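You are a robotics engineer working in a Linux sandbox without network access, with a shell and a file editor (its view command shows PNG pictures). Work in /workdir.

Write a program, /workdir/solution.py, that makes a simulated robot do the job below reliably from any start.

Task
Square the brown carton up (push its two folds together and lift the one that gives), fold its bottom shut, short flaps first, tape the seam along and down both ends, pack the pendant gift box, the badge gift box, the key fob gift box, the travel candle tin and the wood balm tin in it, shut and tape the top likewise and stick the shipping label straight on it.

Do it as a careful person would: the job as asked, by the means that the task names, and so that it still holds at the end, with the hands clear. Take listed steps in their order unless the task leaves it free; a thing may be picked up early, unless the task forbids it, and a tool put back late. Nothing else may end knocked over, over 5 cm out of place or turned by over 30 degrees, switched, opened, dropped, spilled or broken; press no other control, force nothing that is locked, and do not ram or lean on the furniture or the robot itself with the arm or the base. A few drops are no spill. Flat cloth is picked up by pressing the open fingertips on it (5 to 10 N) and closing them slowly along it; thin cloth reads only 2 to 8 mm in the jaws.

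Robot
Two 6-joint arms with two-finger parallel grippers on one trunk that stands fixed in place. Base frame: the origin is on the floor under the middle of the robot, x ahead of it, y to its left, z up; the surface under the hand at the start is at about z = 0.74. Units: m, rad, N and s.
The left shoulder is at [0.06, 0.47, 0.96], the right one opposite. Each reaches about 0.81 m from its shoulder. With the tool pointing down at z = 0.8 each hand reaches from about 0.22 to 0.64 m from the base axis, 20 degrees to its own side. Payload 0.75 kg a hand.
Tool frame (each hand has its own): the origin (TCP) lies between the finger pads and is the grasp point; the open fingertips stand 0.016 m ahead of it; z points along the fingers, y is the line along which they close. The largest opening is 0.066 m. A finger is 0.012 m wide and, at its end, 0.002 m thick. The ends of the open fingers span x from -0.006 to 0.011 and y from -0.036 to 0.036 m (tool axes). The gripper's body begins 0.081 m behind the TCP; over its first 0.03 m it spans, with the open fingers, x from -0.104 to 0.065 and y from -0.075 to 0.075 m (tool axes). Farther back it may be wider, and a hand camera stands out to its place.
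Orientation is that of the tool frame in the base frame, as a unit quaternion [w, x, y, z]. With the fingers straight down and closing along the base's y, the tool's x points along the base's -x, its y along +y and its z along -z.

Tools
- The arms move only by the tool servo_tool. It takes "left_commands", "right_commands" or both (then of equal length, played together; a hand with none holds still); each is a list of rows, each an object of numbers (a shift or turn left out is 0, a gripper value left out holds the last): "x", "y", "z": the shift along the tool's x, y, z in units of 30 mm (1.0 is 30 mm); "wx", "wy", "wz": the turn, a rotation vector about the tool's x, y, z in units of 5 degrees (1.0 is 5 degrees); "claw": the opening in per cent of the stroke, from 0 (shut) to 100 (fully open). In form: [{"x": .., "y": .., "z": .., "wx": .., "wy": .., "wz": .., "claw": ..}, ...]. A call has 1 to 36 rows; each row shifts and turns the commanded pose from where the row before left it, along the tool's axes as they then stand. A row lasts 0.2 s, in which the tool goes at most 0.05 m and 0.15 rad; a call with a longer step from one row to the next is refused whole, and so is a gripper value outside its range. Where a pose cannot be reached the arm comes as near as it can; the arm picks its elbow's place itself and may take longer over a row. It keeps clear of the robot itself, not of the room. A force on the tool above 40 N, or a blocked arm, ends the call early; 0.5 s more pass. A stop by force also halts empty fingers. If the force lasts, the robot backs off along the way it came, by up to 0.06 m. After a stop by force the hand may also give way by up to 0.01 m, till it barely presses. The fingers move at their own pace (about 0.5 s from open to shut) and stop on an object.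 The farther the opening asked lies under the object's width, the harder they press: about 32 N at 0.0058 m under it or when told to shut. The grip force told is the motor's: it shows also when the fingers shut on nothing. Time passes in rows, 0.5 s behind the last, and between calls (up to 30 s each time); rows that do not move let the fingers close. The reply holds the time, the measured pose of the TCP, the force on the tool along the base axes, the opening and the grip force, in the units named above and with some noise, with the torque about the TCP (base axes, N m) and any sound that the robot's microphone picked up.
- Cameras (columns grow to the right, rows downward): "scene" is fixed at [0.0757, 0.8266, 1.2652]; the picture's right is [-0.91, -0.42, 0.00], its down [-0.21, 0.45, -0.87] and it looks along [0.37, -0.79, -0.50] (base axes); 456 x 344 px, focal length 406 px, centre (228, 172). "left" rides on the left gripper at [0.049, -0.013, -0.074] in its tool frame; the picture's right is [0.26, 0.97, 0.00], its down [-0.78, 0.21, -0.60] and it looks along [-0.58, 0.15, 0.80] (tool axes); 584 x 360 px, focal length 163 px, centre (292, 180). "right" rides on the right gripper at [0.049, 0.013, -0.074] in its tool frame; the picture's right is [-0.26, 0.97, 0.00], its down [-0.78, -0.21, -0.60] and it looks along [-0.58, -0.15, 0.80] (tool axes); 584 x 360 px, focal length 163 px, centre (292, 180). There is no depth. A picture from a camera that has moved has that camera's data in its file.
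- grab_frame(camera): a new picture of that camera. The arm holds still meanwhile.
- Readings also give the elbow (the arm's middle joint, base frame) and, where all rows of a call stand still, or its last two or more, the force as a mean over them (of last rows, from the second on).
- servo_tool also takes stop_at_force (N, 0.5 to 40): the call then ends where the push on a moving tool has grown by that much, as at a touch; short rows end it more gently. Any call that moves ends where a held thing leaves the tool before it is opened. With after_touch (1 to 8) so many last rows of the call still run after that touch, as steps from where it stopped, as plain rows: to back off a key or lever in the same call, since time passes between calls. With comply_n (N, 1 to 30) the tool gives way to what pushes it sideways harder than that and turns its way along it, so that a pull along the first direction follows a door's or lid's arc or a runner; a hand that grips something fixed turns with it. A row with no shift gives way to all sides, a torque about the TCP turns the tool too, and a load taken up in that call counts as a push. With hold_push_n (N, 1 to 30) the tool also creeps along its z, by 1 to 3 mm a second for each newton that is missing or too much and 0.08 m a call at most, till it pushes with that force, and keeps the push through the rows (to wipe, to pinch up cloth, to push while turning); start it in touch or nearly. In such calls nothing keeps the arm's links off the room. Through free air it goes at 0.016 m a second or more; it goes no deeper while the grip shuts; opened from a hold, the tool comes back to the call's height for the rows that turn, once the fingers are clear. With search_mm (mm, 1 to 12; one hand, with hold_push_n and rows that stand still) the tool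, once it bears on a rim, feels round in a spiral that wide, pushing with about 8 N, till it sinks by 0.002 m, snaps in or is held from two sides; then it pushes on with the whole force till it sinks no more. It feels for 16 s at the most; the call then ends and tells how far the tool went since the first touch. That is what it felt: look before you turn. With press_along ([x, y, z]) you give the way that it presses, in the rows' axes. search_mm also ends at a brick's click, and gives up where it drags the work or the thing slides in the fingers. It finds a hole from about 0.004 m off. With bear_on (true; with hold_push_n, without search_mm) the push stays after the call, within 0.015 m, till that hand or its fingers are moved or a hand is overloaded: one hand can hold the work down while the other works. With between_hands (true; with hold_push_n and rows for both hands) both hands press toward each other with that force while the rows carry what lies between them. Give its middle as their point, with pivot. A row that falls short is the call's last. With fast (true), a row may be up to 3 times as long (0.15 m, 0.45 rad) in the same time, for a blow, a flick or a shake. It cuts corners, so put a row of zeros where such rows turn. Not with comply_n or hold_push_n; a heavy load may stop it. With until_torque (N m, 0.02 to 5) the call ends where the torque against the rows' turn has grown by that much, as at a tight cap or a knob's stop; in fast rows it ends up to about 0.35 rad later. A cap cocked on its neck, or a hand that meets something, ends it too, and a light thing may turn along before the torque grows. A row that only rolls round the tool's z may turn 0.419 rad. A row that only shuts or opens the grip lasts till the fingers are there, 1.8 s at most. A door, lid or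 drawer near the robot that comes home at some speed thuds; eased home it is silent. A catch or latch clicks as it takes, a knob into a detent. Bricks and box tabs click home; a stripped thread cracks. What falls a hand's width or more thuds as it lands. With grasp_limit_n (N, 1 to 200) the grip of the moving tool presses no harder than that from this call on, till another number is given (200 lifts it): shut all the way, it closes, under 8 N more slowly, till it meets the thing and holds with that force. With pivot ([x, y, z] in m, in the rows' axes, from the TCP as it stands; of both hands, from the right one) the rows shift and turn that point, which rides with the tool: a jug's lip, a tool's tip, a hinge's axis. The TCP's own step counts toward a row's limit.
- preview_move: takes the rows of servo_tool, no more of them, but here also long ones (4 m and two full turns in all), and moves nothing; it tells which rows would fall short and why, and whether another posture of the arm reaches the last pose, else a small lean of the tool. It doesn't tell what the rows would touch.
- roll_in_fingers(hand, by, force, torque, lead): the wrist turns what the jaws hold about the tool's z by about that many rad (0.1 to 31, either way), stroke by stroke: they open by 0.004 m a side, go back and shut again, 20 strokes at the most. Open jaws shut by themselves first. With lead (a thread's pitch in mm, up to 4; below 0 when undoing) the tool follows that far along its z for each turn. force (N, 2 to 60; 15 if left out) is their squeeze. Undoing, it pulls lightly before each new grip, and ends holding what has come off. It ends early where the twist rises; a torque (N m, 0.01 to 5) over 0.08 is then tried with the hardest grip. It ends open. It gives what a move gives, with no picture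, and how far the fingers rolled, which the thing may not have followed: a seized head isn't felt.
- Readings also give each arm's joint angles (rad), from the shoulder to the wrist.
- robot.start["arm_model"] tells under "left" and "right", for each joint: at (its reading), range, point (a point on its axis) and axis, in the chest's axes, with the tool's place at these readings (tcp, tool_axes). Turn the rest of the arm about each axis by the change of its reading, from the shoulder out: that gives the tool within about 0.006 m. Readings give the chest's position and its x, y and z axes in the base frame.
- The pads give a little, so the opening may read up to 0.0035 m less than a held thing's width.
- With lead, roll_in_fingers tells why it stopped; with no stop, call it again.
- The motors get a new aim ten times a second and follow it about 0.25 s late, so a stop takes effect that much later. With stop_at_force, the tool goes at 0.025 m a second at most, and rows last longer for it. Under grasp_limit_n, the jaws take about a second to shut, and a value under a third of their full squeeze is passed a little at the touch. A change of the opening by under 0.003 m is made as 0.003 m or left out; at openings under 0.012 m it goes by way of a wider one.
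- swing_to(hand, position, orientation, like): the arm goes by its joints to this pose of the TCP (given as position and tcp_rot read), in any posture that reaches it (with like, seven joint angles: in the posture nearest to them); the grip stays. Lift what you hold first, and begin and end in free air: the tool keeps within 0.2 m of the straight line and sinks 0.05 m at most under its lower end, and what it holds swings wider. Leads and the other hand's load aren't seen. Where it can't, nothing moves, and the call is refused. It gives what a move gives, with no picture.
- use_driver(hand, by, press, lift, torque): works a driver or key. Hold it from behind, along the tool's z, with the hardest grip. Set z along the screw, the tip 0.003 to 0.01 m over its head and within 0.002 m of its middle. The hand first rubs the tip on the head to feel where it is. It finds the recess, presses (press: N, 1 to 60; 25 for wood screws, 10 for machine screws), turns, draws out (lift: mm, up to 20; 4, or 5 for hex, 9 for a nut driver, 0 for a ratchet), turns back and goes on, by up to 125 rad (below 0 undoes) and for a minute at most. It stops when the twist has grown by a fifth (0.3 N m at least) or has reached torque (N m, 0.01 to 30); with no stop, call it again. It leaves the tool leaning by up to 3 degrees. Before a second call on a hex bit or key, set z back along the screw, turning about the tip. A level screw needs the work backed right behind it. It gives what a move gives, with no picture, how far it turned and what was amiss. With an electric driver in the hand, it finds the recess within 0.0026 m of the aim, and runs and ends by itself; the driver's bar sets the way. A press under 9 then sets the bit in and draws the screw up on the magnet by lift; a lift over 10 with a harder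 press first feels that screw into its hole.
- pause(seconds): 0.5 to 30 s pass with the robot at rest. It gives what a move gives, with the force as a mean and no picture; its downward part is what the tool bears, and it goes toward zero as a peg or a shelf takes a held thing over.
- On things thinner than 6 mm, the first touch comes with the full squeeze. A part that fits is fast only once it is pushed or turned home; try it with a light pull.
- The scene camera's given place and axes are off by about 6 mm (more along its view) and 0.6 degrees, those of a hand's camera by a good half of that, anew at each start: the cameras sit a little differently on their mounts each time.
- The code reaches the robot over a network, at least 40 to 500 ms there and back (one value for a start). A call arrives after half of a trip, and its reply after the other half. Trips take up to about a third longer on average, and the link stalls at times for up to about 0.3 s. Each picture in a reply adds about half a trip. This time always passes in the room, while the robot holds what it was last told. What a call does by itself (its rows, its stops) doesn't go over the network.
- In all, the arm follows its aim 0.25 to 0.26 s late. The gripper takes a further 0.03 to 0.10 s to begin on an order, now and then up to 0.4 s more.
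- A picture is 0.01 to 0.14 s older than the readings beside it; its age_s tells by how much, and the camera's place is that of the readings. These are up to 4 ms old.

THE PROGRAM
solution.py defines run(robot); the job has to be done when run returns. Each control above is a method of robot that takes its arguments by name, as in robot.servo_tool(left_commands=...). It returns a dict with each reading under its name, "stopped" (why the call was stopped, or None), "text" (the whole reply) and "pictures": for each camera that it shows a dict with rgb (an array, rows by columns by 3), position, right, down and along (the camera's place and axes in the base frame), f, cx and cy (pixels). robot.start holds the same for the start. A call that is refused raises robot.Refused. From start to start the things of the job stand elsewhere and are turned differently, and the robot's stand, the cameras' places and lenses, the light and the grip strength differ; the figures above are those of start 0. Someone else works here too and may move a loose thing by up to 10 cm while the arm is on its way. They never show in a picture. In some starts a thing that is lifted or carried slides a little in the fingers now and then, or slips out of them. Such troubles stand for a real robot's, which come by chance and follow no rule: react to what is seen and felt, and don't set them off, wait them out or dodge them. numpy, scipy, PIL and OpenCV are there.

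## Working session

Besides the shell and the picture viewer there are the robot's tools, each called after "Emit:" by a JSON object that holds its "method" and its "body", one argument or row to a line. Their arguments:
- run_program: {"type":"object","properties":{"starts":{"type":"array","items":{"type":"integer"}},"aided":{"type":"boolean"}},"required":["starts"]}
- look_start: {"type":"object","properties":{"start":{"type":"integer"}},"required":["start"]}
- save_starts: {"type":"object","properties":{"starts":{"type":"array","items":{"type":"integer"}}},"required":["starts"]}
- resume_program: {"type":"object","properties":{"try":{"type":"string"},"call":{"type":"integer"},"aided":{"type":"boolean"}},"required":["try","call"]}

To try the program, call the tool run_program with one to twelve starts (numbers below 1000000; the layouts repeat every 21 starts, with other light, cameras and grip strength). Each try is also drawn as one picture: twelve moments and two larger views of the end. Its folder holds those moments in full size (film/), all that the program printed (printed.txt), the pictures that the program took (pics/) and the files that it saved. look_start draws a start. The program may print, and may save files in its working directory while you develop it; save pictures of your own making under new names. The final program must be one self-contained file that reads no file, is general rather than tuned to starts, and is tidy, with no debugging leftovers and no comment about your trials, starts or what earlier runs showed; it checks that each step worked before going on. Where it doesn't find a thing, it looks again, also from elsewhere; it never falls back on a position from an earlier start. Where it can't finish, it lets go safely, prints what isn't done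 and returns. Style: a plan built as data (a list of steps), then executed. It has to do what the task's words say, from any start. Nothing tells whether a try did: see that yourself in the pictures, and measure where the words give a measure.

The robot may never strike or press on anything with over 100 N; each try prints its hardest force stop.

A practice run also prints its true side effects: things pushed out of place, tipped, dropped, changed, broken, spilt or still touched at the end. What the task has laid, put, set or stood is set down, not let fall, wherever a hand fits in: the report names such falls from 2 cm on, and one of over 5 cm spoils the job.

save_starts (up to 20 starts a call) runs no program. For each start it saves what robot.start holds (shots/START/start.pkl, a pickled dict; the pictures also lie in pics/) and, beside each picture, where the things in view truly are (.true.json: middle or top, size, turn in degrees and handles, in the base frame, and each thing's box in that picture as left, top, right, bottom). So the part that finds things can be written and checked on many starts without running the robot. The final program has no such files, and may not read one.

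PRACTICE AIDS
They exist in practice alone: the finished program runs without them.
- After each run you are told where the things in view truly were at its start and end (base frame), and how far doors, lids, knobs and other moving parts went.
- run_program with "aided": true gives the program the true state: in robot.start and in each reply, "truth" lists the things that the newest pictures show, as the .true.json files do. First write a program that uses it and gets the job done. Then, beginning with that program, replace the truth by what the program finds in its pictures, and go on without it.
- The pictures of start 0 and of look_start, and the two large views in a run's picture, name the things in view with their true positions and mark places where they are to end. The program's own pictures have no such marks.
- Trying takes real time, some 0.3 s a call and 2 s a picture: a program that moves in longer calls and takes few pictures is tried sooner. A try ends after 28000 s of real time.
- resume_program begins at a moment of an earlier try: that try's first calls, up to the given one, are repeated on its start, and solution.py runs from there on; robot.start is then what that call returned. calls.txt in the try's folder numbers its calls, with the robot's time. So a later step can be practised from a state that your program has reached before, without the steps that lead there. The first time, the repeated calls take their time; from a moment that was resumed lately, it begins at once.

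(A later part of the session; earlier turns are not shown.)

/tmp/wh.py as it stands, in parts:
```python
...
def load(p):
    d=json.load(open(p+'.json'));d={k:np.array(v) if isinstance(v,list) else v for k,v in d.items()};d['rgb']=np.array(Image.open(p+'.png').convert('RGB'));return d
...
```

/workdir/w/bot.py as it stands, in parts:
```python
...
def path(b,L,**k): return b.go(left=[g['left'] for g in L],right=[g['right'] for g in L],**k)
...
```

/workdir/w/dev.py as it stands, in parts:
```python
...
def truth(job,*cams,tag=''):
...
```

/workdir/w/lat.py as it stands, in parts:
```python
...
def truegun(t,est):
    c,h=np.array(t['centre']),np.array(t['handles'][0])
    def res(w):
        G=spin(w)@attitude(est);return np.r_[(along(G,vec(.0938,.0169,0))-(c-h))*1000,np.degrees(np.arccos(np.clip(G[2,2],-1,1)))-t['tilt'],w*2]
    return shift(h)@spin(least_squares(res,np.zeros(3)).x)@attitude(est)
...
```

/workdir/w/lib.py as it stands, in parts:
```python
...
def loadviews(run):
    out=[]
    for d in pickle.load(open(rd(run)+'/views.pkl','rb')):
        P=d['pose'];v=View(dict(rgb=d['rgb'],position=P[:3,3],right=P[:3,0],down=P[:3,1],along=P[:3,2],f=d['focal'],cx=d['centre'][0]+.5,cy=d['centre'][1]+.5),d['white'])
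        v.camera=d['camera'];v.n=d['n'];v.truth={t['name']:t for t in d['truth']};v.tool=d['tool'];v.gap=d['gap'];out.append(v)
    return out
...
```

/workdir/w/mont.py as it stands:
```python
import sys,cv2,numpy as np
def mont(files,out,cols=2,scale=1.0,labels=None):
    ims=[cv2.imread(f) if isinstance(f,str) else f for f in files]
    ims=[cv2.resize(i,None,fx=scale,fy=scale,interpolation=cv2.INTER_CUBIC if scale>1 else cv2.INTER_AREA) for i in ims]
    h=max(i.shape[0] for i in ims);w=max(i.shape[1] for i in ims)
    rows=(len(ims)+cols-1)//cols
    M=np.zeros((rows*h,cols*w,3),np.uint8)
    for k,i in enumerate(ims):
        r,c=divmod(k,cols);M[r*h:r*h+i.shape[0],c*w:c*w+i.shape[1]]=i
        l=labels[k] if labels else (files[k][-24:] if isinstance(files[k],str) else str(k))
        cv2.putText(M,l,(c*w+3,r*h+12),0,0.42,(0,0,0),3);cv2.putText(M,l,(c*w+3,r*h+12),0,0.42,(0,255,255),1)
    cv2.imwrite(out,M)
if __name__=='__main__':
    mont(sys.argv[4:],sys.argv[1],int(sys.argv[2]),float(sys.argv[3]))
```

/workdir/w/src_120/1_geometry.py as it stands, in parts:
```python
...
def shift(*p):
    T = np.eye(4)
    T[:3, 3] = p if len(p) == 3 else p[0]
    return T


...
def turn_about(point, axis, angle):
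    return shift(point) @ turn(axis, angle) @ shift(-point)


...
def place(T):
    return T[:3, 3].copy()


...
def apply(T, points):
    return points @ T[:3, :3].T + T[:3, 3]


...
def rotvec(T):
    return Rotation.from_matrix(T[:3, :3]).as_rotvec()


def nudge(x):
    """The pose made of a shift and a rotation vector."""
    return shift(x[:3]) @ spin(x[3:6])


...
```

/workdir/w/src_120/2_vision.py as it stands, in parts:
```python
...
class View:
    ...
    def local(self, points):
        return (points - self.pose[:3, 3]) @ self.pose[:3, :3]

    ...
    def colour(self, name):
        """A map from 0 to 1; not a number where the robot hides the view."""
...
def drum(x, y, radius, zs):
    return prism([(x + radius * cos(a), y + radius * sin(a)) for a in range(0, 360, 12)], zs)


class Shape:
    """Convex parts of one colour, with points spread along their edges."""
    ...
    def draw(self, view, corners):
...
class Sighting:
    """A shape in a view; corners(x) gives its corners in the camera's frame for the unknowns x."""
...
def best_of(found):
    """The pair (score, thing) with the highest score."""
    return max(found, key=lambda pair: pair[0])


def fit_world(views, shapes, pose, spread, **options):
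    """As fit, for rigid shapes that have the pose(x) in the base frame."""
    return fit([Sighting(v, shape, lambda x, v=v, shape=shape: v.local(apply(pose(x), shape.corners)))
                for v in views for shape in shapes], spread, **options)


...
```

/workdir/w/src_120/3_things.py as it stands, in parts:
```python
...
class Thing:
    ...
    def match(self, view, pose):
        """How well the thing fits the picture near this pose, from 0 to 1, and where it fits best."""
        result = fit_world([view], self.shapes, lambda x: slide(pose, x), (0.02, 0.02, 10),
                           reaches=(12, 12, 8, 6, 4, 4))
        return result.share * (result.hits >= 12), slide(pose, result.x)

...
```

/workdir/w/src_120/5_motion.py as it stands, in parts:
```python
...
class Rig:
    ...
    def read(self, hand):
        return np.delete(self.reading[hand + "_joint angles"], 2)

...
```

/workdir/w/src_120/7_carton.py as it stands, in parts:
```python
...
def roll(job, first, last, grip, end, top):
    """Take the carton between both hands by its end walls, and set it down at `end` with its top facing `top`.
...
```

View /workdir/w/a.png

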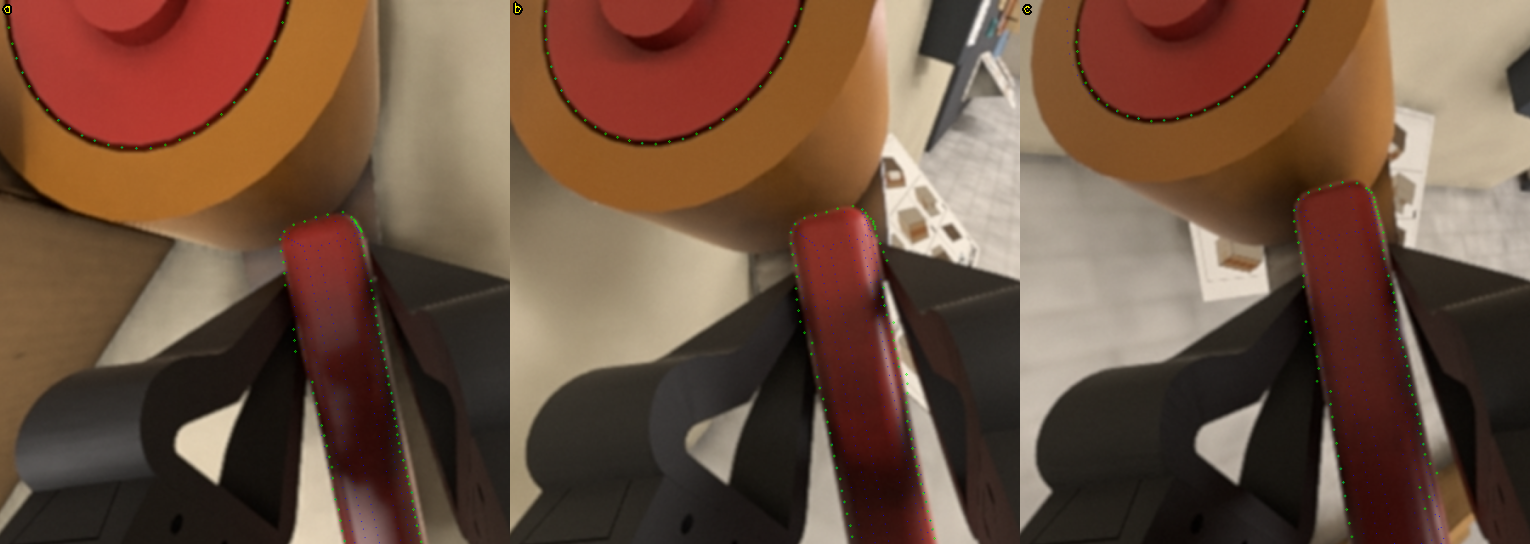

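```bash
cd /workdir && cat > /tmp/geval.py <<'E'
exec(open('/workdir/w/lat.py').read().split("if __name__")[0])
from multiprocessing import Pool
R0=(40,30,20,12,6,4,4);S0=(0.003,0.002,0.003,0.02,0.08,0.08)
def see(v,g,shapes=[HANDLE_AND_HUB],S=S0,again=0,R2=(12,8,6,4,4),second=None,cocks=(0,-7,7,-14,14),thr=.6):
    tool=v.tool['right'];found=[]
    for cock in cocks:
        guess=g@turn_about(place(GRIP),Z,cock)
        r=fit_world([v],shapes,lambda x:tool@nudge(x)@guess,S,reaches=R0)
        for _ in range(again):
            guess=nudge(r.x)@guess
            r=fit_world([v],second or shapes,lambda x:tool@nudge(x)@guess,S,reaches=R2)
        found.append((r.share*r.hits,nudge(r.x)@guess,r.share))
        if cock==0 and r.share>thr: break
    s,p,sh=best_of(found);return (p if s>20 else g),sh
VAR={'now':{},'again':dict(again=1),'again2':dict(again=2),'roll':dict(shapes=[HANDLE_AND_HUB,TAPE_ROLL]),'again+roll':dict(again=1,second=[HANDLE_AND_HUB,TAPE_ROLL])}
if len(sys.argv)>1: VAR=eval(sys.argv[1])
def one(d):
    V=loadviews(os.path.basename(d));out=[];G={}
    for v in V:
        if v.camera!='right': continue
        if not(.015<v.gap['right']<.03 and 'red tape gun' in v.truth): G={};continue
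        t=v.truth['red tape gun'];tool=v.tool['right']
        if norm(np.array(t['handles'][0])-place(tool))>.08: G={};continue
        row={}
        for k,o in VAR.items():
            G[k],sh=see(v,G.get(k,inv(GRIP)),**o);row[k]=(tool@G[k],sh)
        T=truegun(t,next(iter(row.values()))[0])
        out.append((os.path.basename(d),v.n,t['tilt'],{k:(apply(inv(T)@p,ROLLER)-ROLLER,sh) for k,(p,sh) in row.items()}))
    return out
D=[os.path.dirname(f) for r in (109,113,114,115,117,118,119) for f in glob.glob(f'/workdir/runs/{r}_*/views.pkl')]
A=Pool(6).map(one,D);pickle.dump(A,open('/tmp/geval.pkl','wb'))
for k in VAR:
    E=[];C=[];sh=[]
    for a in A:
        e=np.array([r[3][k][0] for r in a if r[2]>60])*1e3
        if len(e): E.append(e);C.append(e-np.median(e,0));sh+=[r[3][k][1] for r in a if r[2]>60]
    E,C=np.vstack(E),np.vstack(C)
    print(k,len(E),'mean',E.mean(0),'sd',E.std(0),'in-run sd',C.std(0),'lat>8/10/12',[(abs(E[:,2])>x).sum() for x in(8,10,12)],'max',abs(E).max(0),'share %.2f'%np.mean(sh))
E
nproc; time OMP_NUM_THREADS=1 python3 /tmp/geval.py 2>&1 | tail
```

```text
2
now 692 mean [-0.61 -1.54  1.94] sd [3.27 3.54 5.8 ] in-run sd [3.11 2.67 4.98] lat>8/10/12 [np.int64(70), np.int64(35), np.int64(24)] max [13.47 16.09 41.54] share 0.79
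again 692 mean [-0.67 -1.67  2.17] sd [3.36 3.68 5.46] in-run sd [3.15 2.72 4.35] lat>8/10/12 [np.int64(71), np.int64(42), np.int64(30)] max [15.27 17.25 38.14] share 0.80
again2 692 mean [-0.62 -1.68  2.04] sd [3.28 3.69 4.91] in-run sd [3.09 2.77 3.65] lat>8/10/12 [np.int64(73), np.int64(40), np.int64(25)] max [11.38 16.37 23.64] share 0.80
roll 692 mean [ 0.04 -1.23  2.  ] sd [2.99 3.42 4.44] in-run sd [2.88 2.52 3.69] lat>8/10/12 [np.int64(50), np.int64(17), np.int64(10)] max [ 9.88 11.07 26.96] share 0.69
again+roll 692 mean [-0.2  -1.46  2.02] sd [3.25 3.6  5.24] in-run sd [3.04 2.72 4.61] lat>8/10/12 [np.int64(64), np.int64(30), np.int64(15)] max [13.38 15.72 38.36] share 0.70
real	0m51.487s
user	1m34.869s
sys	0m4.961s
```

```bash
cd /workdir && cat > /tmp/gworst.py <<'E'
import pickle,sys,numpy as np
A=pickle.load(open('/tmp/geval.pkl','rb'));k=sys.argv[1]
R=sorted((r for a in A for r in a if r[2]>60),key=lambda r:-abs(r[3][k][0][2]))[:int(sys.argv[2])]
for r in sorted(R,key=lambda r:r[:2]): print(r[0],r[1],'t',r[2],*[f'{n}:{e[2]*1e3:.0f}/{s:.2f}' for n,(e,s) in r[3].items()])
E
python3 /tmp/gworst.py now 26; echo; python3 /tmp/gworst.py roll 10
```

```text
109_start34 278 t 96 now:35/0.64 again:38/0.63 again2:12/0.61 roll:26/0.47 again+roll:-2/0.52
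109_start34 280 t 76 now:26/0.67 again:18/0.80 again2:9/0.69 roll:9/0.73 again+roll:-5/0.62
109_start35 304 t 95 now:32/0.60 again:4/0.60 again2:5/0.60 roll:5/0.56 again+roll:38/0.57
109_start35 306 t 74 now:18/0.72 again:16/0.75 again2:16/0.75 roll:5/0.76 again+roll:15/0.66
109_start36 283 t 95 now:35/0.68 again:37/0.68 again2:18/0.64 roll:27/0.48 again+roll:32/0.61
109_start36 285 t 75 now:13/0.76 again:11/0.77 again2:-0/0.81 roll:5/0.62 again+roll:3/0.74
109_start36 690 t 96 now:31/0.64 again:31/0.64 again2:3/0.64 roll:-6/0.61 again+roll:16/0.51
109_start36 692 t 76 now:27/0.64 again:19/0.68 again2:1/0.80 roll:-7/0.63 again+roll:4/0.68
109_start37 652 t 94 now:13/0.61 again:2/0.75 again2:0/0.79 roll:4/0.61 again+roll:3/0.64
109_start38 222 t 90 now:-13/0.81 again:-13/0.79 again2:-12/0.77 roll:-14/0.73 again+roll:-14/0.75
109_start38 230 t 90 now:-12/0.78 again:-11/0.79 again2:-10/0.77 roll:-9/0.76 again+roll:-8/0.75
109_start38 242 t 90 now:-14/0.74 again:-13/0.75 again2:-12/0.76 roll:-10/0.71 again+roll:-9/0.71
109_start38 250 t 90 now:-12/0.81 again:-10/0.83 again2:-10/0.84 roll:-7/0.74 again+roll:-6/0.78
109_start38 276 t 98 now:15/0.54 again:-15/0.65 again2:-13/0.73 roll:10/0.43 again+roll:12/0.46
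109_start38 278 t 71 now:20/0.68 again:5/0.68 again2:6/0.72 roll:16/0.66 again+roll:11/0.68
109_start38 614 t 89 now:-13/0.73 again:-12/0.72 again2:-12/0.72 roll:-11/0.69 again+roll:-9/0.70
109_start38 626 t 89 now:-16/0.79 again:-15/0.75 again2:-14/0.76 roll:-13/0.70 again+roll:-11/0.71
109_start38 634 t 89 now:-17/0.73 again:-15/0.75 again2:-14/0.80 roll:-13/0.68 again+roll:-12/0.76
109_start38 648 t 89 now:-15/0.75 again:-13/0.75 again2:-12/0.76 roll:-10/0.70 again+roll:-10/0.73
114_start117 271 t 96 now:42/0.56 again:16/0.64 again2:16/0.62 roll:7/0.53 again+roll:7/0.63
114_start117 273 t 73 now:20/0.72 again:15/0.76 again2:15/0.76 roll:-2/0.61 again+roll:7/0.72
114_start123 576 t 90 now:27/0.66 again:21/0.64 again2:24/0.62 roll:-6/0.62 again+roll:-8/0.67
114_start123 589 t 91 now:25/0.65 again:13/0.61 again2:14/0.60 roll:-9/0.64 again+roll:-11/0.61
114_start123 609 t 95 now:29/0.68 again:22/0.60 again2:16/0.61 roll:-11/0.53 again+roll:-18/0.54
114_start123 611 t 73 now:15/0.80 again:5/0.87 again2:9/0.85 roll:1/0.75 again+roll:7/0.63
115_start123 640 t 94 now:12/0.72 again:13/0.72 again2:13/0.72 roll:-2/0.60 again+roll:-0/0.63

109_start34 278 t 96 now:35/0.64 again:38/0.63 again2:12/0.61 roll:26/0.47 again+roll:-2/0.52
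109_start34 720 t 68 now:-2/0.61 again:17/0.64 again2:15/0.69 roll:13/0.66 again+roll:12/0.68
109_start36 283 t 95 now:35/0.68 again:37/0.68 again2:18/0.64 roll:27/0.48 again+roll:32/0.61
109_start38 222 t 90 now:-13/0.81 again:-13/0.79 again2:-12/0.77 roll:-14/0.73 again+roll:-14/0.75
109_start38 278 t 71 now:20/0.68 again:5/0.68 again2:6/0.72 roll:16/0.66 again+roll:11/0.68
109_start38 593 t 91 now:-11/0.83 again:-12/0.86 again2:-13/0.85 roll:-12/0.74 again+roll:-14/0.76
109_start38 626 t 89 now:-16/0.79 again:-15/0.75 again2:-14/0.76 roll:-13/0.70 again+roll:-11/0.71
109_start38 634 t 89 now:-17/0.73 again:-15/0.75 again2:-14/0.80 roll:-13/0.68 again+roll:-12/0.76
115_start11 605 t 88 now:9/0.42 again:12/0.52 again2:13/0.52 roll:13/0.38 again+roll:-21/0.44
115_start11 624 t 86 now:7/0.46 again:7/0.53 again2:7/0.54 roll:12/0.43 again+roll:-22/0.48
```

```bash
cd /workdir && cat > /tmp/gshow.py <<'E'
src=open('/tmp/geval.py').read().split("if len(sys.argv)>1")[0];exec(src)
opt=eval(sys.argv[1]);ims=[];names=[]
for a in sys.argv[2:]:
    run,n=a.split(':');g=inv(GRIP)
    for v in loadviews(run):
        if v.camera!='right': continue
        if not(.015<v.gap['right']<.03 and 'red tape gun' in v.truth): g=inv(GRIP);continue
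        g0=g;g,sh=see(v,g,**opt)
        if v.n==int(n):
            P=v.tool['right']@g;im=cv2.resize((255*(v.rgb[...,::-1]/255.)**.8).astype(np.uint8),None,fx=2,fy=2)
            for S in (HANDLE_AND_HUB,TAPE_ROLL):
                C=v.local(apply(P,S.corners));m=S.draw(v,C);m=cv2.resize(m,None,fx=2,fy=2)>.5
                cv2.drawContours(im,cv2.findContours(m.astype(np.uint8),cv2.RETR_LIST,cv2.CHAIN_APPROX_NONE)[0],-1,(255,255,0),1)
                s=Sighting(v,S,lambda x:C);s.match(None,6)
                for p in s.edge: cv2.circle(im,tuple(((p+.5)*2).astype(int).tolist()),2,(0,255,0),-1)
            T=truegun(v.truth['red tape gun'],P);f=lambda G:np.degrees(rotvec(inv(v.tool['right'])@G@GRIP)).round(1)
            print(a,'before',f(v.tool['right']@g0),'est',f(P),'true',f(T),'shift',(place(inv(v.tool['right'])@P@GRIP)*1e3).round(),(place(inv(v.tool['right'])@T@GRIP)*1e3).round(),'gap',v.gap['right'])
            ims.append(im[:,120:820]);names.append(a[4:]);break
mont(ims,'/workdir/w/a.png',3,.72,names)
E
python3 /tmp/gshow.py '{}' 109_start34:278 109_start36:283 114_start117:271 114_start123:576 109_start38:634 115_start11:605
```

```text
109_start34:278 before [-3.8 -0.2 11.3] est [-2.8  6.   4.9] true [-3.  -5.4 -0.2] shift [ 0.  0. -2.] [3. 3. 3.] gap 0.0221
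109_start36:283 before [-1.8  0.  13. ] est [-1.1  4.9  5.9] true [ 5.2 -4.5  7.6] shift [ 0.  1. -1.] [ 1. -2. -0.] gap 0.0226
114_start117:271 before [-2.4 -4.6  9.6] est [-2.5  1.1  5.3] true [ -3.  -10.3   0.2] shift [-2. -0. -3.] [-4.  3.  8.] gap 0.022
114_start123:576 before [ 1.   3.5 -0.7] est [-2.3 11.7  1.3] true [-0.5  4.1 -0.4] shift [ 1.  1. 12.] [-0. -5. 14.] gap 0.0217
109_start38:634 before [-0.8 -6.3  3.6] est [-1.7 -6.9  4.7] true [-2.7 -5.1  4.1] shift [-2. -4. -0.] [  0.  -0. -12.] gap 0.0226
115_start11:605 before [ 2.5  1.  -0.9] est [-0.5  1.9  0.6] true [-0.9  6.9  1.1] shift [ 0. -0. -3.] [-9. -7. 20.] gap 0.0219
```

View /workdir/w/a.png

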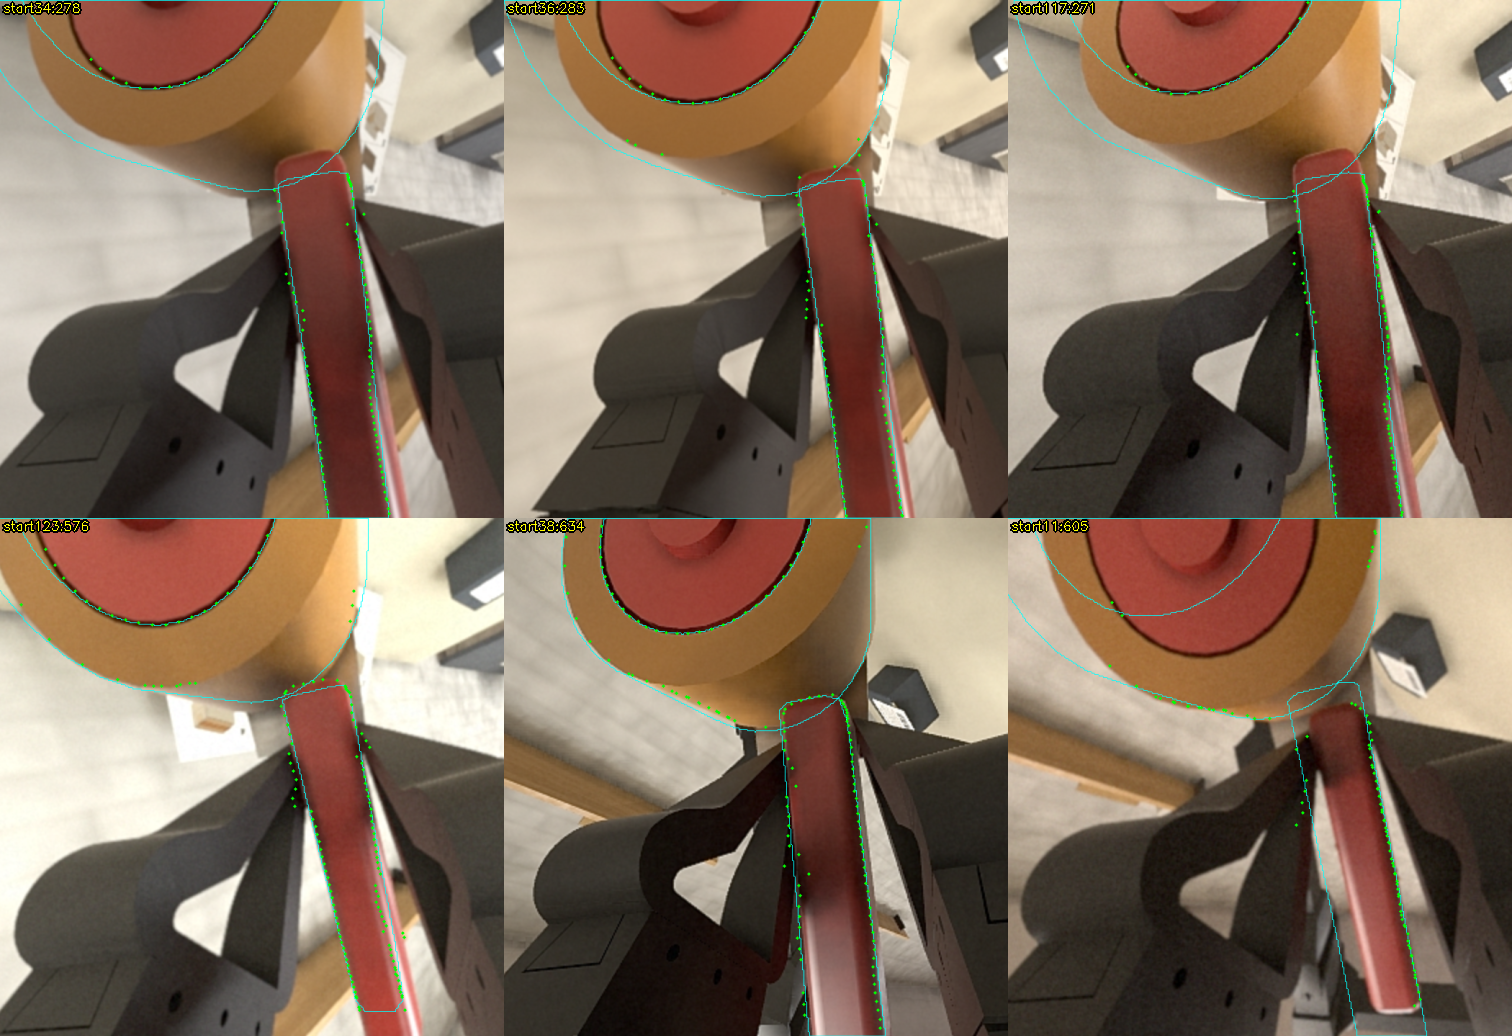

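```bash
cd /workdir && grep -n "def nudge" -A4 w/src/1_*; cat > /tmp/geval2.py <<'E'
exec(open('/workdir/w/lat.py').read().split("if __name__")[0])
from multiprocessing import Pool
R0=(40,30,20,12,6,4,4);S0=(0.003,0.002,0.003,0.02,0.08,0.08);S1=(0.008,0.002,0.008,0.03,0.1,0.1)
DISC=Shape("red",[drum(*HUB[:2],0.0365,(0.0245,))],0.003);ROLL=Shape("orange",[drum(*HUB[:2],0.053,(-0.024,0.024))],0.003)
SH=dict(H=HANDLE_AND_HUB,D=DISC,R=TAPE_ROLL,r=ROLL)
def agree(v,P):
    red=HANDLE_AND_HUB.draw(v,v.local(apply(P,HANDLE_AND_HUB.corners)));roll=TAPE_ROLL.draw(v,v.local(apply(P,TAPE_ROLL.corners)))*(1-red)
    R=v.colour('red')*(v.bright>.15);O=np.nan_to_num(v.colour('orange'),nan=.5)
    return ((red*(2*R-1)).sum()+(roll*(2*O-1)).sum())/1000
def see(v,g,stages=(('H',S0,R0),),starts=None,thr=.6,by='hits',cocks=(0,-7,7,-14,14)):
    tool=v.tool['right'];found=[]
    G=[g@turn_about(place(GRIP),Z,c) for c in cocks] if starts is None else [g]+[inv(GRIP)@shift(s*X) for s in starts]
    for i,guess in enumerate(G):
        for sh,S,R in stages:
            r=fit_world([v],[SH[c] for c in sh],lambda x:tool@nudge(x)@guess,S,reaches=R);guess=nudge(r.x)@guess
        found.append((r.share*r.hits if by=='hits' else agree(v,tool@guess)+20,guess,r.share))
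        if i==0 and r.share>thr: break
    s,p,sh=best_of(found);return (p if s>20 else g),sh
R1=(60,40,30,20,12);R2=(12,8,6,4,4);R3=(20,12,6,4,4)
#CUT
VAR=eval(sys.argv[1])
def one(d):
    V=loadviews(os.path.basename(d));out=[];G={}
    for v in V:
        if v.camera!='right': continue
        if not(.015<v.gap['right']<.03 and 'red tape gun' in v.truth): G={};continue
        t=v.truth['red tape gun'];tool=v.tool['right']
        if norm(np.array(t['handles'][0])-place(tool))>.08: G={};continue
        row={}
        for k,o in VAR.items():
            G[k],sh=see(v,G.get(k,inv(GRIP)),**o);row[k]=(tool@G[k],sh,agree(v,tool@G[k]))
        T=truegun(t,max(row.values(),key=lambda r:r[2])[0]);best=max(r[2] for r in row.values())
        out.append((os.path.basename(d),v.n,t['tilt'],{k:(apply(inv(T)@p,ROLLER)-ROLLER,sh) for k,(p,sh,a) in row.items()},{k:best-r[2] for k,r in row.items()}))
    return out
D=[os.path.dirname(f) for r in (109,113,114,115,117,118,119) for f in glob.glob(f'/workdir/runs/{r}_*/views.pkl')]
A=Pool(2).map(one,D);pickle.dump(A,open('/tmp/geval.pkl','wb'))
for k in VAR:
    E=[];C=[];sh=[];ag=[]
    for a in A:
        e=np.array([r[3][k][0] for r in a if r[2]>60])*1e3
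        if len(e): E.append(e);C.append(e-np.median(e,0));sh+=[r[3][k][1] for r in a if r[2]>60];ag+=[r[4][k] for r in a if r[2]>60]
    E,C=np.vstack(E),np.vstack(C)
    print(k,'mean',E.mean(0),'sd',E.std(0),'in-run',C.std(0),'lat>8/10/12',*[(abs(E[:,2])>x).sum() for x in(8,10,12)],'max',abs(E).max(0).round(),'share %.2f min %.2f'%(np.mean(sh),min(sh)),'loss %.2f max %.1f'%(np.mean(ag),max(ag)))
E
time OMP_NUM_THREADS=1 python3 /tmp/geval2.py "dict(now={},D_H=dict(stages=(('D',S0,R1),('H',S0,R2))),DR_HR=dict(stages=(('DR',S0,R1),('HR',S0,R2))),DR_HR1=dict(stages=(('DR',S1,R1),('HR',S1,R2))),Dr_Hr1=dict(stages=(('Dr',S1,R1),('Hr',S1,R3))),Hr1=dict(stages=(('Hr',S1,(60,)+R0),)),D_HR1=dict(stages=(('D',S1,R1),('HR',S1,R3))))" 2>&1 | tail
```

```text
110:def nudge(x):
111-    """The pose made of a shift and a rotation vector."""
112-    return shift(x[:3]) @ spin(x[3:6])
113-
114-
now mean [-0.61 -1.54  1.95] sd [3.27 3.54 5.8 ] in-run [3.11 2.67 4.99] lat>8/10/12 71 35 24 max [13. 16. 42.] share 0.79 min 0.29 loss 0.80 max 25.3
D_H mean [-0.52 -1.43  1.81] sd [3.2  3.47 5.12] in-run [3.06 2.51 4.19] lat>8/10/12 57 29 19 max [14. 14. 38.] share 0.79 min 0.23 loss 0.76 max 25.4
DR_HR mean [ 0.25 -0.97  1.9 ] sd [2.96 3.43 4.72] in-run [2.84 2.53 3.89] lat>8/10/12 57 24 12 max [10. 12. 31.] share 0.70 min 0.25 loss 0.45 max 25.2
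DR_HR1 mean [ 0.3  -0.85  1.64] sd [2.93 3.5  4.59] in-run [2.8  2.62 3.6 ] lat>8/10/12 63 21 9 max [10. 13. 19.] share 0.71 min 0.51 loss 0.10 max 0.9
Dr_Hr1 mean [ 0.62 -0.35  0.94] sd [2.95 3.75 4.88] in-run [2.85 2.96 4.02] lat>8/10/12 72 28 12 max [10. 13. 19.] share 0.66 min 0.51 loss 0.04 max 2.4
Hr1 mean [ 0.44 -0.65  1.24] sd [2.99 3.71 5.16] in-run [2.9  2.92 4.32] lat>8/10/12 69 28 14 max [12. 17. 40.] share 0.66 min 0.44 loss 0.07 max 3.0
D_HR1 mean [ 0.16 -1.11  1.91] sd [2.94 3.46 4.51] in-run [2.82 2.55 3.56] lat>8/10/12 57 17 6 max [ 9. 13. 31.] share 0.71 min 0.47 loss 0.13 max 2.1
real	1m9.604s
user	2m11.319s
sys	0m2.006s
```

```bash
cd /workdir && python3 /tmp/gworst.py D_HR1 9; python3 /tmp/gworst.py DR_HR1 9; time OMP_NUM_THREADS=1 python3 /tmp/geval2.py "(lambda S2=(0.005,0.002,0.005,0.02,0.08,0.08),S3=(0.008,0.002,0.008,0.015,0.06,0.1),S4=(0.008,0.001,0.008,0.02,0.04,0.1):dict(a=dict(stages=(('DR',S1,R1),('HR',S1,R3))),b=dict(stages=(('DR',S2,R1),('HR',S2,R3))),c=dict(stages=(('DR',S3,R1),('HR',S3,R3))),d=dict(stages=(('DR',S4,R1),('HR',S4,R3))),e=dict(stages=(('DR',S1,R1),('HR',S1,R3),('H',S0,(6,4,4)))),f=dict(stages=(('DR',S1,R1),('H',S1,R2))),g=dict(stages=(('DR',S1,R1),('HR',S1,R3)),thr=2),h=dict(stages=(('DR',S1,R1),('HR',S1,R3)),cocks=(0,))))()" 2>&1 | tail
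```

```text
109_start36 259 t 92 now:-2/0.68 D_H:1/0.66 DR_HR:12/0.63 DR_HR1:12/0.63 Dr_Hr1:11/0.64 Hr1:12/0.64 D_HR1:12/0.64
109_start36 267 t 90 now:1/0.65 D_H:2/0.64 DR_HR:12/0.59 DR_HR1:11/0.56 Dr_Hr1:11/0.56 Hr1:10/0.62 D_HR1:12/0.59
109_start36 283 t 95 now:35/0.68 D_H:22/0.58 DR_HR:31/0.59 DR_HR1:19/0.55 Dr_Hr1:19/0.51 Hr1:29/0.52 D_HR1:31/0.63
109_start38 222 t 90 now:-13/0.81 D_H:-13/0.80 DR_HR:-14/0.72 DR_HR1:-14/0.74 Dr_Hr1:-14/0.66 Hr1:-14/0.67 D_HR1:-14/0.76
109_start38 276 t 98 now:15/0.54 D_H:-9/0.50 DR_HR:7/0.46 DR_HR1:-11/0.63 Dr_Hr1:-11/0.56 Hr1:-11/0.56 D_HR1:-13/0.62
109_start38 593 t 91 now:-11/0.83 D_H:-11/0.82 DR_HR:-14/0.76 DR_HR1:-15/0.76 Dr_Hr1:-14/0.71 Hr1:-14/0.72 D_HR1:-14/0.77
118_start168 250 t 91 now:7/0.75 D_H:6/0.75 DR_HR:9/0.68 DR_HR1:13/0.73 Dr_Hr1:10/0.71 Hr1:11/0.71 D_HR1:12/0.74
118_start168 258 t 90 now:7/0.76 D_H:7/0.76 DR_HR:10/0.71 DR_HR1:11/0.72 Dr_Hr1:10/0.70 Hr1:11/0.72 D_HR1:11/0.73
118_start168 277 t 90 now:3/0.79 D_H:-6/0.81 DR_HR:15/0.57 DR_HR1:15/0.57 Dr_Hr1:16/0.56 Hr1:16/0.56 D_HR1:15/0.59
109_start36 259 t 92 now:-2/0.68 D_H:1/0.66 DR_HR:12/0.63 DR_HR1:12/0.63 Dr_Hr1:11/0.64 Hr1:12/0.64 D_HR1:12/0.64
109_start36 283 t 95 now:35/0.68 D_H:22/0.58 DR_HR:31/0.59 DR_HR1:19/0.55 Dr_Hr1:19/0.51 Hr1:29/0.52 D_HR1:31/0.63
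109_start36 690 t 96 now:31/0.64 D_H:18/0.57 DR_HR:7/0.47 DR_HR1:12/0.51 Dr_Hr1:-6/0.52 Hr1:-6/0.54 D_HR1:-1/0.47
109_start38 222 t 90 now:-13/0.81 D_H:-13/0.80 DR_HR:-14/0.72 DR_HR1:-14/0.74 Dr_Hr1:-14/0.66 Hr1:-14/0.67 D_HR1:-14/0.76
109_start38 583 t 90 now:-8/0.91 D_H:-8/0.91 DR_HR:-11/0.77 DR_HR1:-12/0.78 Dr_Hr1:-13/0.70 Hr1:-13/0.70 D_HR1:-9/0.72
109_start38 593 t 91 now:-11/0.83 D_H:-11/0.82 DR_HR:-14/0.76 DR_HR1:-15/0.76 Dr_Hr1:-14/0.71 Hr1:-14/0.72 D_HR1:-14/0.77
118_start168 237 t 90 now:6/0.69 D_H:5/0.72 DR_HR:9/0.66 DR_HR1:13/0.68 Dr_Hr1:10/0.64 Hr1:10/0.67 D_HR1:9/0.66
118_start168 250 t 91 now:7/0.75 D_H:6/0.75 DR_HR:9/0.68 DR_HR1:13/0.73 Dr_Hr1:10/0.71 Hr1:11/0.71 D_HR1:12/0.74
118_start168 277 t 90 now:3/0.79 D_H:-6/0.81 DR_HR:15/0.57 DR_HR1:15/0.57 Dr_Hr1:16/0.56 Hr1:16/0.56 D_HR1:15/0.59
a mean [ 0.29 -0.9   1.76] sd [2.93 3.53 4.65] in-run [2.8  2.63 3.67] lat>8/10/12 65 25 10 max [10. 13. 19.] share 0.71 min 0.51 loss 0.06 max 1.3
b mean [ 0.3  -0.92  1.74] sd [2.94 3.47 4.59] in-run [2.8  2.53 3.61] lat>8/10/12 54 20 8 max [10. 13. 30.] share 0.70 min 0.41 loss 0.09 max 9.1
c mean [ 0.32 -0.98  2.05] sd [2.97 3.47 4.91] in-run [2.82 2.47 4.02] lat>8/10/12 64 32 16 max [12. 17. 39.] share 0.70 min 0.47 loss 0.09 max 3.1
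d mean [ 0.29 -1.06  2.27] sd [2.99 3.43 5.13] in-run [2.86 2.58 4.51] lat>8/10/12 75 37 25 max [10. 12. 26.] share 0.69 min 0.40 loss 0.14 max 3.9
e mean [-0.06 -1.22  1.89] sd [2.97 3.47 4.51] in-run [2.85 2.53 3.42] lat>8/10/12 59 26 7 max [ 9. 12. 21.] share 0.80 min 0.61 loss 0.17 max 2.3
f mean [-0.15 -1.28  1.96] sd [2.95 3.44 4.94] in-run [2.84 2.49 3.73] lat>8/10/12 56 30 24 max [ 9. 12. 28.] share 0.80 min 0.58 loss 0.25 max 3.4
g mean [ 0.26 -0.69  1.03] sd [2.96 3.76 5.46] in-run [2.86 2.95 4.67] lat>8/10/12 92 44 24 max [ 9. 13. 30.] share 0.71 min 0.51 loss 0.13 max 1.9
h mean [ 0.29 -0.95  1.88] sd [2.94 3.5  4.7 ] in-run [2.81 2.61 3.7 ] lat>8/10/12 67 29 10 max [10. 11. 20.] share 0.71 min 0.46 loss 0.06 max 1.7
real	1m34.143s
user	2m55.303s
sys	0m2.044s
```

```bash
cd /workdir && cat > solution.py <<'E'
import numpy as np
from scipy.spatial.transform import Rotation as R
def run(robot):
    r=robot.start
    d=np.array([-0.719,0.695,0]);n=np.array([-.695,-.719,0]);Z=np.array([0,0,1.])
    def go(v,t):
        nonlocal r
        v=R.from_quat(np.roll(r["right_tcp_rot"],-1)).as_matrix().T@v/0.03
        r=robot.servo_tool(right_commands=[dict(x=v[0]/2,y=v[1]/2,z=v[2]/2)]*2)
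        p=np.array(r["right_position"]);print(t,'s%.1f n%.1f z%.1f'%(p@d*1e3,p@n*1e3,p[2]*1e3),r["right_wrist_force"], [l for l in r["text"].splitlines() if l.startswith("heard")])
    go(0*Z,'0')
    go(.02*Z,'up');go(.012*n,'side');go(-.02*Z,'down')
    for k in range(8): go(.007*d,k)
    robot.grab_frame(camera="scene");robot.grab_frame(camera="left")
E
```

```text
(no output)
```

Emit:
{"method": "resume_program", "body": {
  "try": "120_start195",
  "call": 661
}}

```text
start 195: the program ran to its end; ended at 1034 s after 14 calls; force stops 0; side effects: order carton back top is still touched; order carton front top is still touched; order gun is still touched; picture: runs/126_start195/film.png
truly, at the start (base frame, m): brown carton middle [0.425, 0.105, 0.742], turned -90.0 degrees; pendant gift box middle [0.31, 0.295, 0.753], turned -86.0 degrees; brown carton inside top [0.38, 0.105, 0.818], turned -90.0 degrees; badge gift box middle [0.315, 0.39, 0.756], turned -96.0 degrees; key fob gift box middle [0.395, 0.3, 0.751], turned -93.0 degrees; travel candle tin middle [0.405, 0.4, 0.759], turned -90.0 degrees; wood balm tin middle [0.435, -0.39, 0.752], turned -90.0 degrees; shipping label middle [0.54, 0.34, 0.815], turned -90.0 degrees; brown carton back bottom flap middle [0.336, -0.045, 0.751], turned to 0.0 degrees (shut 90.0, open 0.0); brown carton front bottom flap middle [0.336, 0.105, 0.742], turned to 0.0 degrees (shut 90.0, open 0.0); brown carton back wall middle [0.425, -0.045, 0.751], turned to 178.0 degrees (shut 90.0, open 0.0); brown carton left bottom flap middle [0.34, 0.14, 0.748], turned to 0.0 degrees (shut 90.0, open 0.0); label feeder middle [0.566, 0.34, 0.777], turned -90.0 degrees; brown carton left wall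 middle [0.425, 0.14, 0.748], turned to 2.0 degrees (shut 90.0, open 0.0); brown carton back top flap middle [0.514, -0.045, 0.751], turned to 0.0 degrees (shut 90.0, open 0.0); brown carton front top flap middle [0.514, 0.105, 0.742], turned to 0.0 degrees (shut 90.0, open 0.0)
truly, at the end (base frame, m): brown carton middle [0.463, -0.034, 0.792], turned -44.0 degrees; shipping label middle [0.54, 0.34, 0.815], turned -90.0 degrees; brown carton left top flap middle [0.36, -0.039, 0.835], turned to 95.6 degrees (shut 90.0, open 0.0); brown carton left wall middle [0.331, -0.013, 0.792], turned to 87.6 degrees (shut 90.0, open 0.0); red tape gun middle [0.474, -0.168, 0.997], turned 69.0 degrees; brown carton front top flap middle [0.436, -0.062, 0.843], turned to 90.5 degrees (shut 90.0, open 0.0); brown carton back top flap middle [0.387, -0.121, 0.843], turned to 90.5 degrees (shut 90.0, open 0.0); brown carton back wall middle [0.36, -0.148, 0.792], turned to 92.4 degrees (shut 90.0, open 0.0); label feeder middle [0.566, 0.34, 0.777], turned -90.0 degrees
truly, parts that move: brown carton back bottom flap turns from 90 (shut) to 0 (open) degrees: 0 at the start, 0 to 0 on the way, 0 at the end; brown carton front bottom flap turns from 90 (shut) to 0 (open) degrees: 0 at the start, 0 to 0 on the way, 0 at the end; brown carton back wall turns from 90 (shut) to 0 (open) degrees: 178 at the start, 92.4 to 178 on the way, 92.4 at the end; brown carton left bottom flap turns from 90 (shut) to 0 (open) degrees: 0 at the start, 0 to 0 on the way, 0 at the end; brown carton left wall turns from 90 (shut) to 0 (open) degrees: 2 at the start, 2 to 87.6 on the way, 87.6 at the end; brown carton back top flap turns from 90 (shut) to 0 (open) degrees: 0 at the start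, 0 to 90.5 on the way, 90.5 at the end; brown carton front top flap turns from 90 (shut) to 0 (open) degrees: 0 at the start, 0 to 90.5 on the way, 90.5 at the end; brown carton left top flap turns from 90 (shut) to 0 (open) degrees: 95.6 at the start, 95.6 to 95.6 on the way, 95.6 at the end
0 s-487.3 n-228.9 z1048.0 [1.7, 0.4, 6.0] []
up s-485.6 n-225.1 z1048.6 [-5.3, -3.0, -6.2] ['heard: rip']
side s-484.3 n-218.9 z1047.7 [7.4, 4.9, -1.9] []
down s-487.8 n-219.5 z1046.4 [5.7, 1.9, 6.4] []
0 s-485.2 n-218.8 z1046.7 [7.3, 0.9, 7.6] []
1 s-478.7 n-218.7 z1047.0 [6.6, 1.2, 7.4] ['heard: rip']
2 s-471.7 n-218.2 z1047.2 [5.6, 1.2, 7.2] []
3 s-464.7 n-218.4 z1047.0 [5.8, 2.1, 8.1] []
4 s-456.9 n-217.8 z1047.2 [6.3, 1.6, 7.4] ['heard: rip']
5 s-450.3 n-217.7 z1047.3 [5.6, 1.3, 7.2] []
6 s-442.9 n-217.6 z1047.3 [6.7, 2.2, 7.4] []
7 s-436.4 n-217.6 z1047.3 [6.2, 2.6, 7.6] ['heard: rip']
```

```bash
cd /workdir && python3 - <<'E'
exec(open('/workdir/w/lib.py').read())
for d in sorted(sum([glob.glob(f'/workdir/runs/{r}*') for r in ('113','118','119')],[])):
    L=[e for e in pickle.load(open(d+'/log.pkl','rb')) if e['h']=='right' and e['w']>4];o=[];last=0
    for a,b in zip(L,L[1:]):
        if norm(a['push'][:2])>.5 and norm(b['push'])<.5:
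            if a['n']-last>60: o.append('|')
            last=a['n'];o.append('%.0f'%norm(a['push']))
    print(os.path.basename(d),*o)
E
grep -n "class Job" -A16 w/src/6_setup*; grep -n "DOWN_THE_ENDS\|SEAM\b\|SEAM\[" w/src/* | grep -v 8_taping
```

```text
113_start123 | 5 3 1 5 3 4 | 4 4 4 5 4 4 | 4 3 3 4 4 1
118_start123 | 4 4 4 4 3 5 | 2 3 3 5 5 4 | 3 2 2 5 5 4
118_start168 | 4 4 3 4 3 4 | 5 3 3 4 4 4
118_start171 | 4 1 3 1 5 3 | 3 3 3 5 3 3
118_start65 | 3 3 3 4 4 3 | 2 3 3 5 1 4 | 4 1 2 4 3 5
119_start123 | 4 5 4 4 4 3 4 | 11 4 2 2 4 3 1
119_start159 | 4 5 4 4 4 4 1 | 3 3 11 1 4 4 1
119_start171 | 4 3 11 5 3 4 4 | 3 3 11 1 5 4 5
119_start65 | 3 5 3 1 4 3 2 | 1 5 3 3 1 4 4
11:class Job:
12-    """What is known about the work so far."""
13-
14-    def __init__(self, robot):
15-        self.rig = Rig(robot)
16-        self.carton = None
17-        self.places = {}
18-        self.gun_home = self.gun_in_tool = None
19-        self.put_back = {}
20-
21-
22-def both(goal_of):
23-    return {hand: goal_of(SIDE[hand]) for hand in HANDS}
24-
25-
26-def leaning(side, tilt):
27-    """The tool pointing down, with its wrist leant out to this side."""
```

```bash
cd /workdir && sed -i 's/^for k in VAR:/for k,(lo,hi) in [(k,b) for b in ((60,200),(-1,60)) for k in VAR]:/; s/if r\[2\]>60/if lo<r[2]<=hi/g' /tmp/geval2.py && time OMP_NUM_THREADS=1 python3 /tmp/geval2.py "(lambda S2=(0.008,0.002,0.008,0.03,0.2,0.15),S3=(0.006,0.002,0.006,0.04,0.15,0.15),S4=(0.006,0.003,0.006,0.05,0.2,0.2):dict(now={},h=dict(stages=(('DR',S1,R1),('HR',S1,R2)),cocks=(0,)),i=dict(stages=(('DR',S2,R1),('HR',S2,R2)),cocks=(0,)),j=dict(stages=(('DR',S3,R1),('HR',S3,R2)),cocks=(0,)),k=dict(stages=(('DR',S4,R1),('HR',S4,R2)),cocks=(0,)),l=dict(stages=(('DR',S3,R1),('HR',S3,R3),('H',S3,(6,4,4))),cocks=(0,)),m=dict(stages=(('D',S3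,R1),('HR',S3,R3),('HR',S3,R2)),cocks=(0,))))()" 2>&1 | tail -15; python3 - <<'E'
exec(open('/workdir/w/lib.py').read())
import collections
C=collections.Counter()
for d in sorted(sum([glob.glob(f'/workdir/runs/{r}*') for r in ('109','111','113','114','115','117','118')],[])):
    if not os.path.exists(d+'/log.pkl'): continue
    L=[e for e in pickle.load(open(d+'/log.pkl','rb')) if e['h']=='right' and e['w']>4]
    for a,b in zip(L,L[1:]):
        if norm(a['push'][:2])>.5 and norm(b['push'])<.5: C[round(norm(a['push']))]+=1
print(sorted(C.items()))
E
```

```text
now mean [-0.61 -1.54  1.94] sd [3.27 3.54 5.8 ] in-run [3.11 2.67 4.99] lat>8/10/12 71 35 24 max [13. 16. 41.] share 0.79 min 0.29 loss 0.74 max 25.3
h mean [ 0.28 -0.93  1.79] sd [2.94 3.49 4.67] in-run [2.81 2.61 3.69] lat>8/10/12 69 23 9 max [10. 11. 22.] share 0.71 min 0.44 loss 0.05 max 2.2
i mean [ 0.29 -0.91  1.74] sd [2.94 3.51 4.66] in-run [2.81 2.61 3.67] lat>8/10/12 68 21 10 max [10. 11. 21.] share 0.70 min 0.44 loss 0.05 max 2.2
j mean [ 0.26 -0.92  1.7 ] sd [2.95 3.57 4.66] in-run [2.83 2.72 3.74] lat>8/10/12 67 25 8 max [10. 11. 19.] share 0.71 min 0.44 loss 0.04 max 2.2
k mean [ 0.25 -0.93  1.73] sd [2.94 3.59 4.71] in-run [2.82 2.75 3.8 ] lat>8/10/12 70 23 8 max [ 9. 11. 19.] share 0.71 min 0.42 loss 0.05 max 2.4
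l mean [-0.18 -1.35  1.97] sd [2.96 3.47 4.52] in-run [2.86 2.55 3.34] lat>8/10/12 60 26 8 max [ 9. 11. 23.] share 0.80 min 0.46 loss 0.17 max 2.0
m mean [ 0.07 -1.23  2.15] sd [3.01 3.71 5.09] in-run [2.89 2.88 4.22] lat>8/10/12 76 34 15 max [ 9. 15. 31.] share 0.71 min 0.40 loss 0.07 max 2.9
now mean [-2.3  -0.72  2.51] sd [4.41 2.87 5.49] in-run [1.16 1.16 4.87] lat>8/10/12 4 3 2 max [14.  8. 53.] share 0.84 min 0.41 loss 0.73 max 23.6
h mean [-1.72 -0.24  1.68] sd [4.68 2.95 4.48] in-run [0.88 1.31 3.65] lat>8/10/12 7 3 3 max [14.  8. 26.] share 0.73 min 0.43 loss 0.16 max 6.3
i mean [-1.79 -0.31  2.23] sd [4.54 2.86 3.36] in-run [0.5  1.24 2.4 ] lat>8/10/12 8 2 1 max [14.  8. 17.] share 0.73 min 0.61 loss 0.05 max 0.4
j mean [-1.73 -0.1   1.57] sd [4.75 2.97 3.71] in-run [0.91 1.33 2.92] lat>8/10/12 5 2 2 max [17.  8. 17.] share 0.73 min 0.41 loss 0.15 max 10.6
k mean [-1.68  0.11  1.19] sd [4.64 2.93 3.63] in-run [0.76 1.29 2.84] lat>8/10/12 4 2 2 max [16.  8. 18.] share 0.73 min 0.43 loss 0.11 max 11.3
l mean [-1.97 -0.38  1.85] sd [4.55 2.78 3.02] in-run [0.64 0.98 2.08] lat>8/10/12 2 2 1 max [14.  8. 13.] share 0.85 min 0.51 loss 0.15 max 5.8
m mean [-1.88 -0.35  2.  ] sd [4.54 2.78 3.1 ] in-run [0.54 1.05 2.06] lat>8/10/12 2 1 1 max [14.  8. 16.] share 0.73 min 0.60 loss 0.09 max 2.6
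[(1, 36), (2, 19), (3, 107), (4, 113), (5, 52), (7, 8), (9, 2), (11, 2)]
real	1m13.692s
user	2m15.519s
sys	0m4.281s
```

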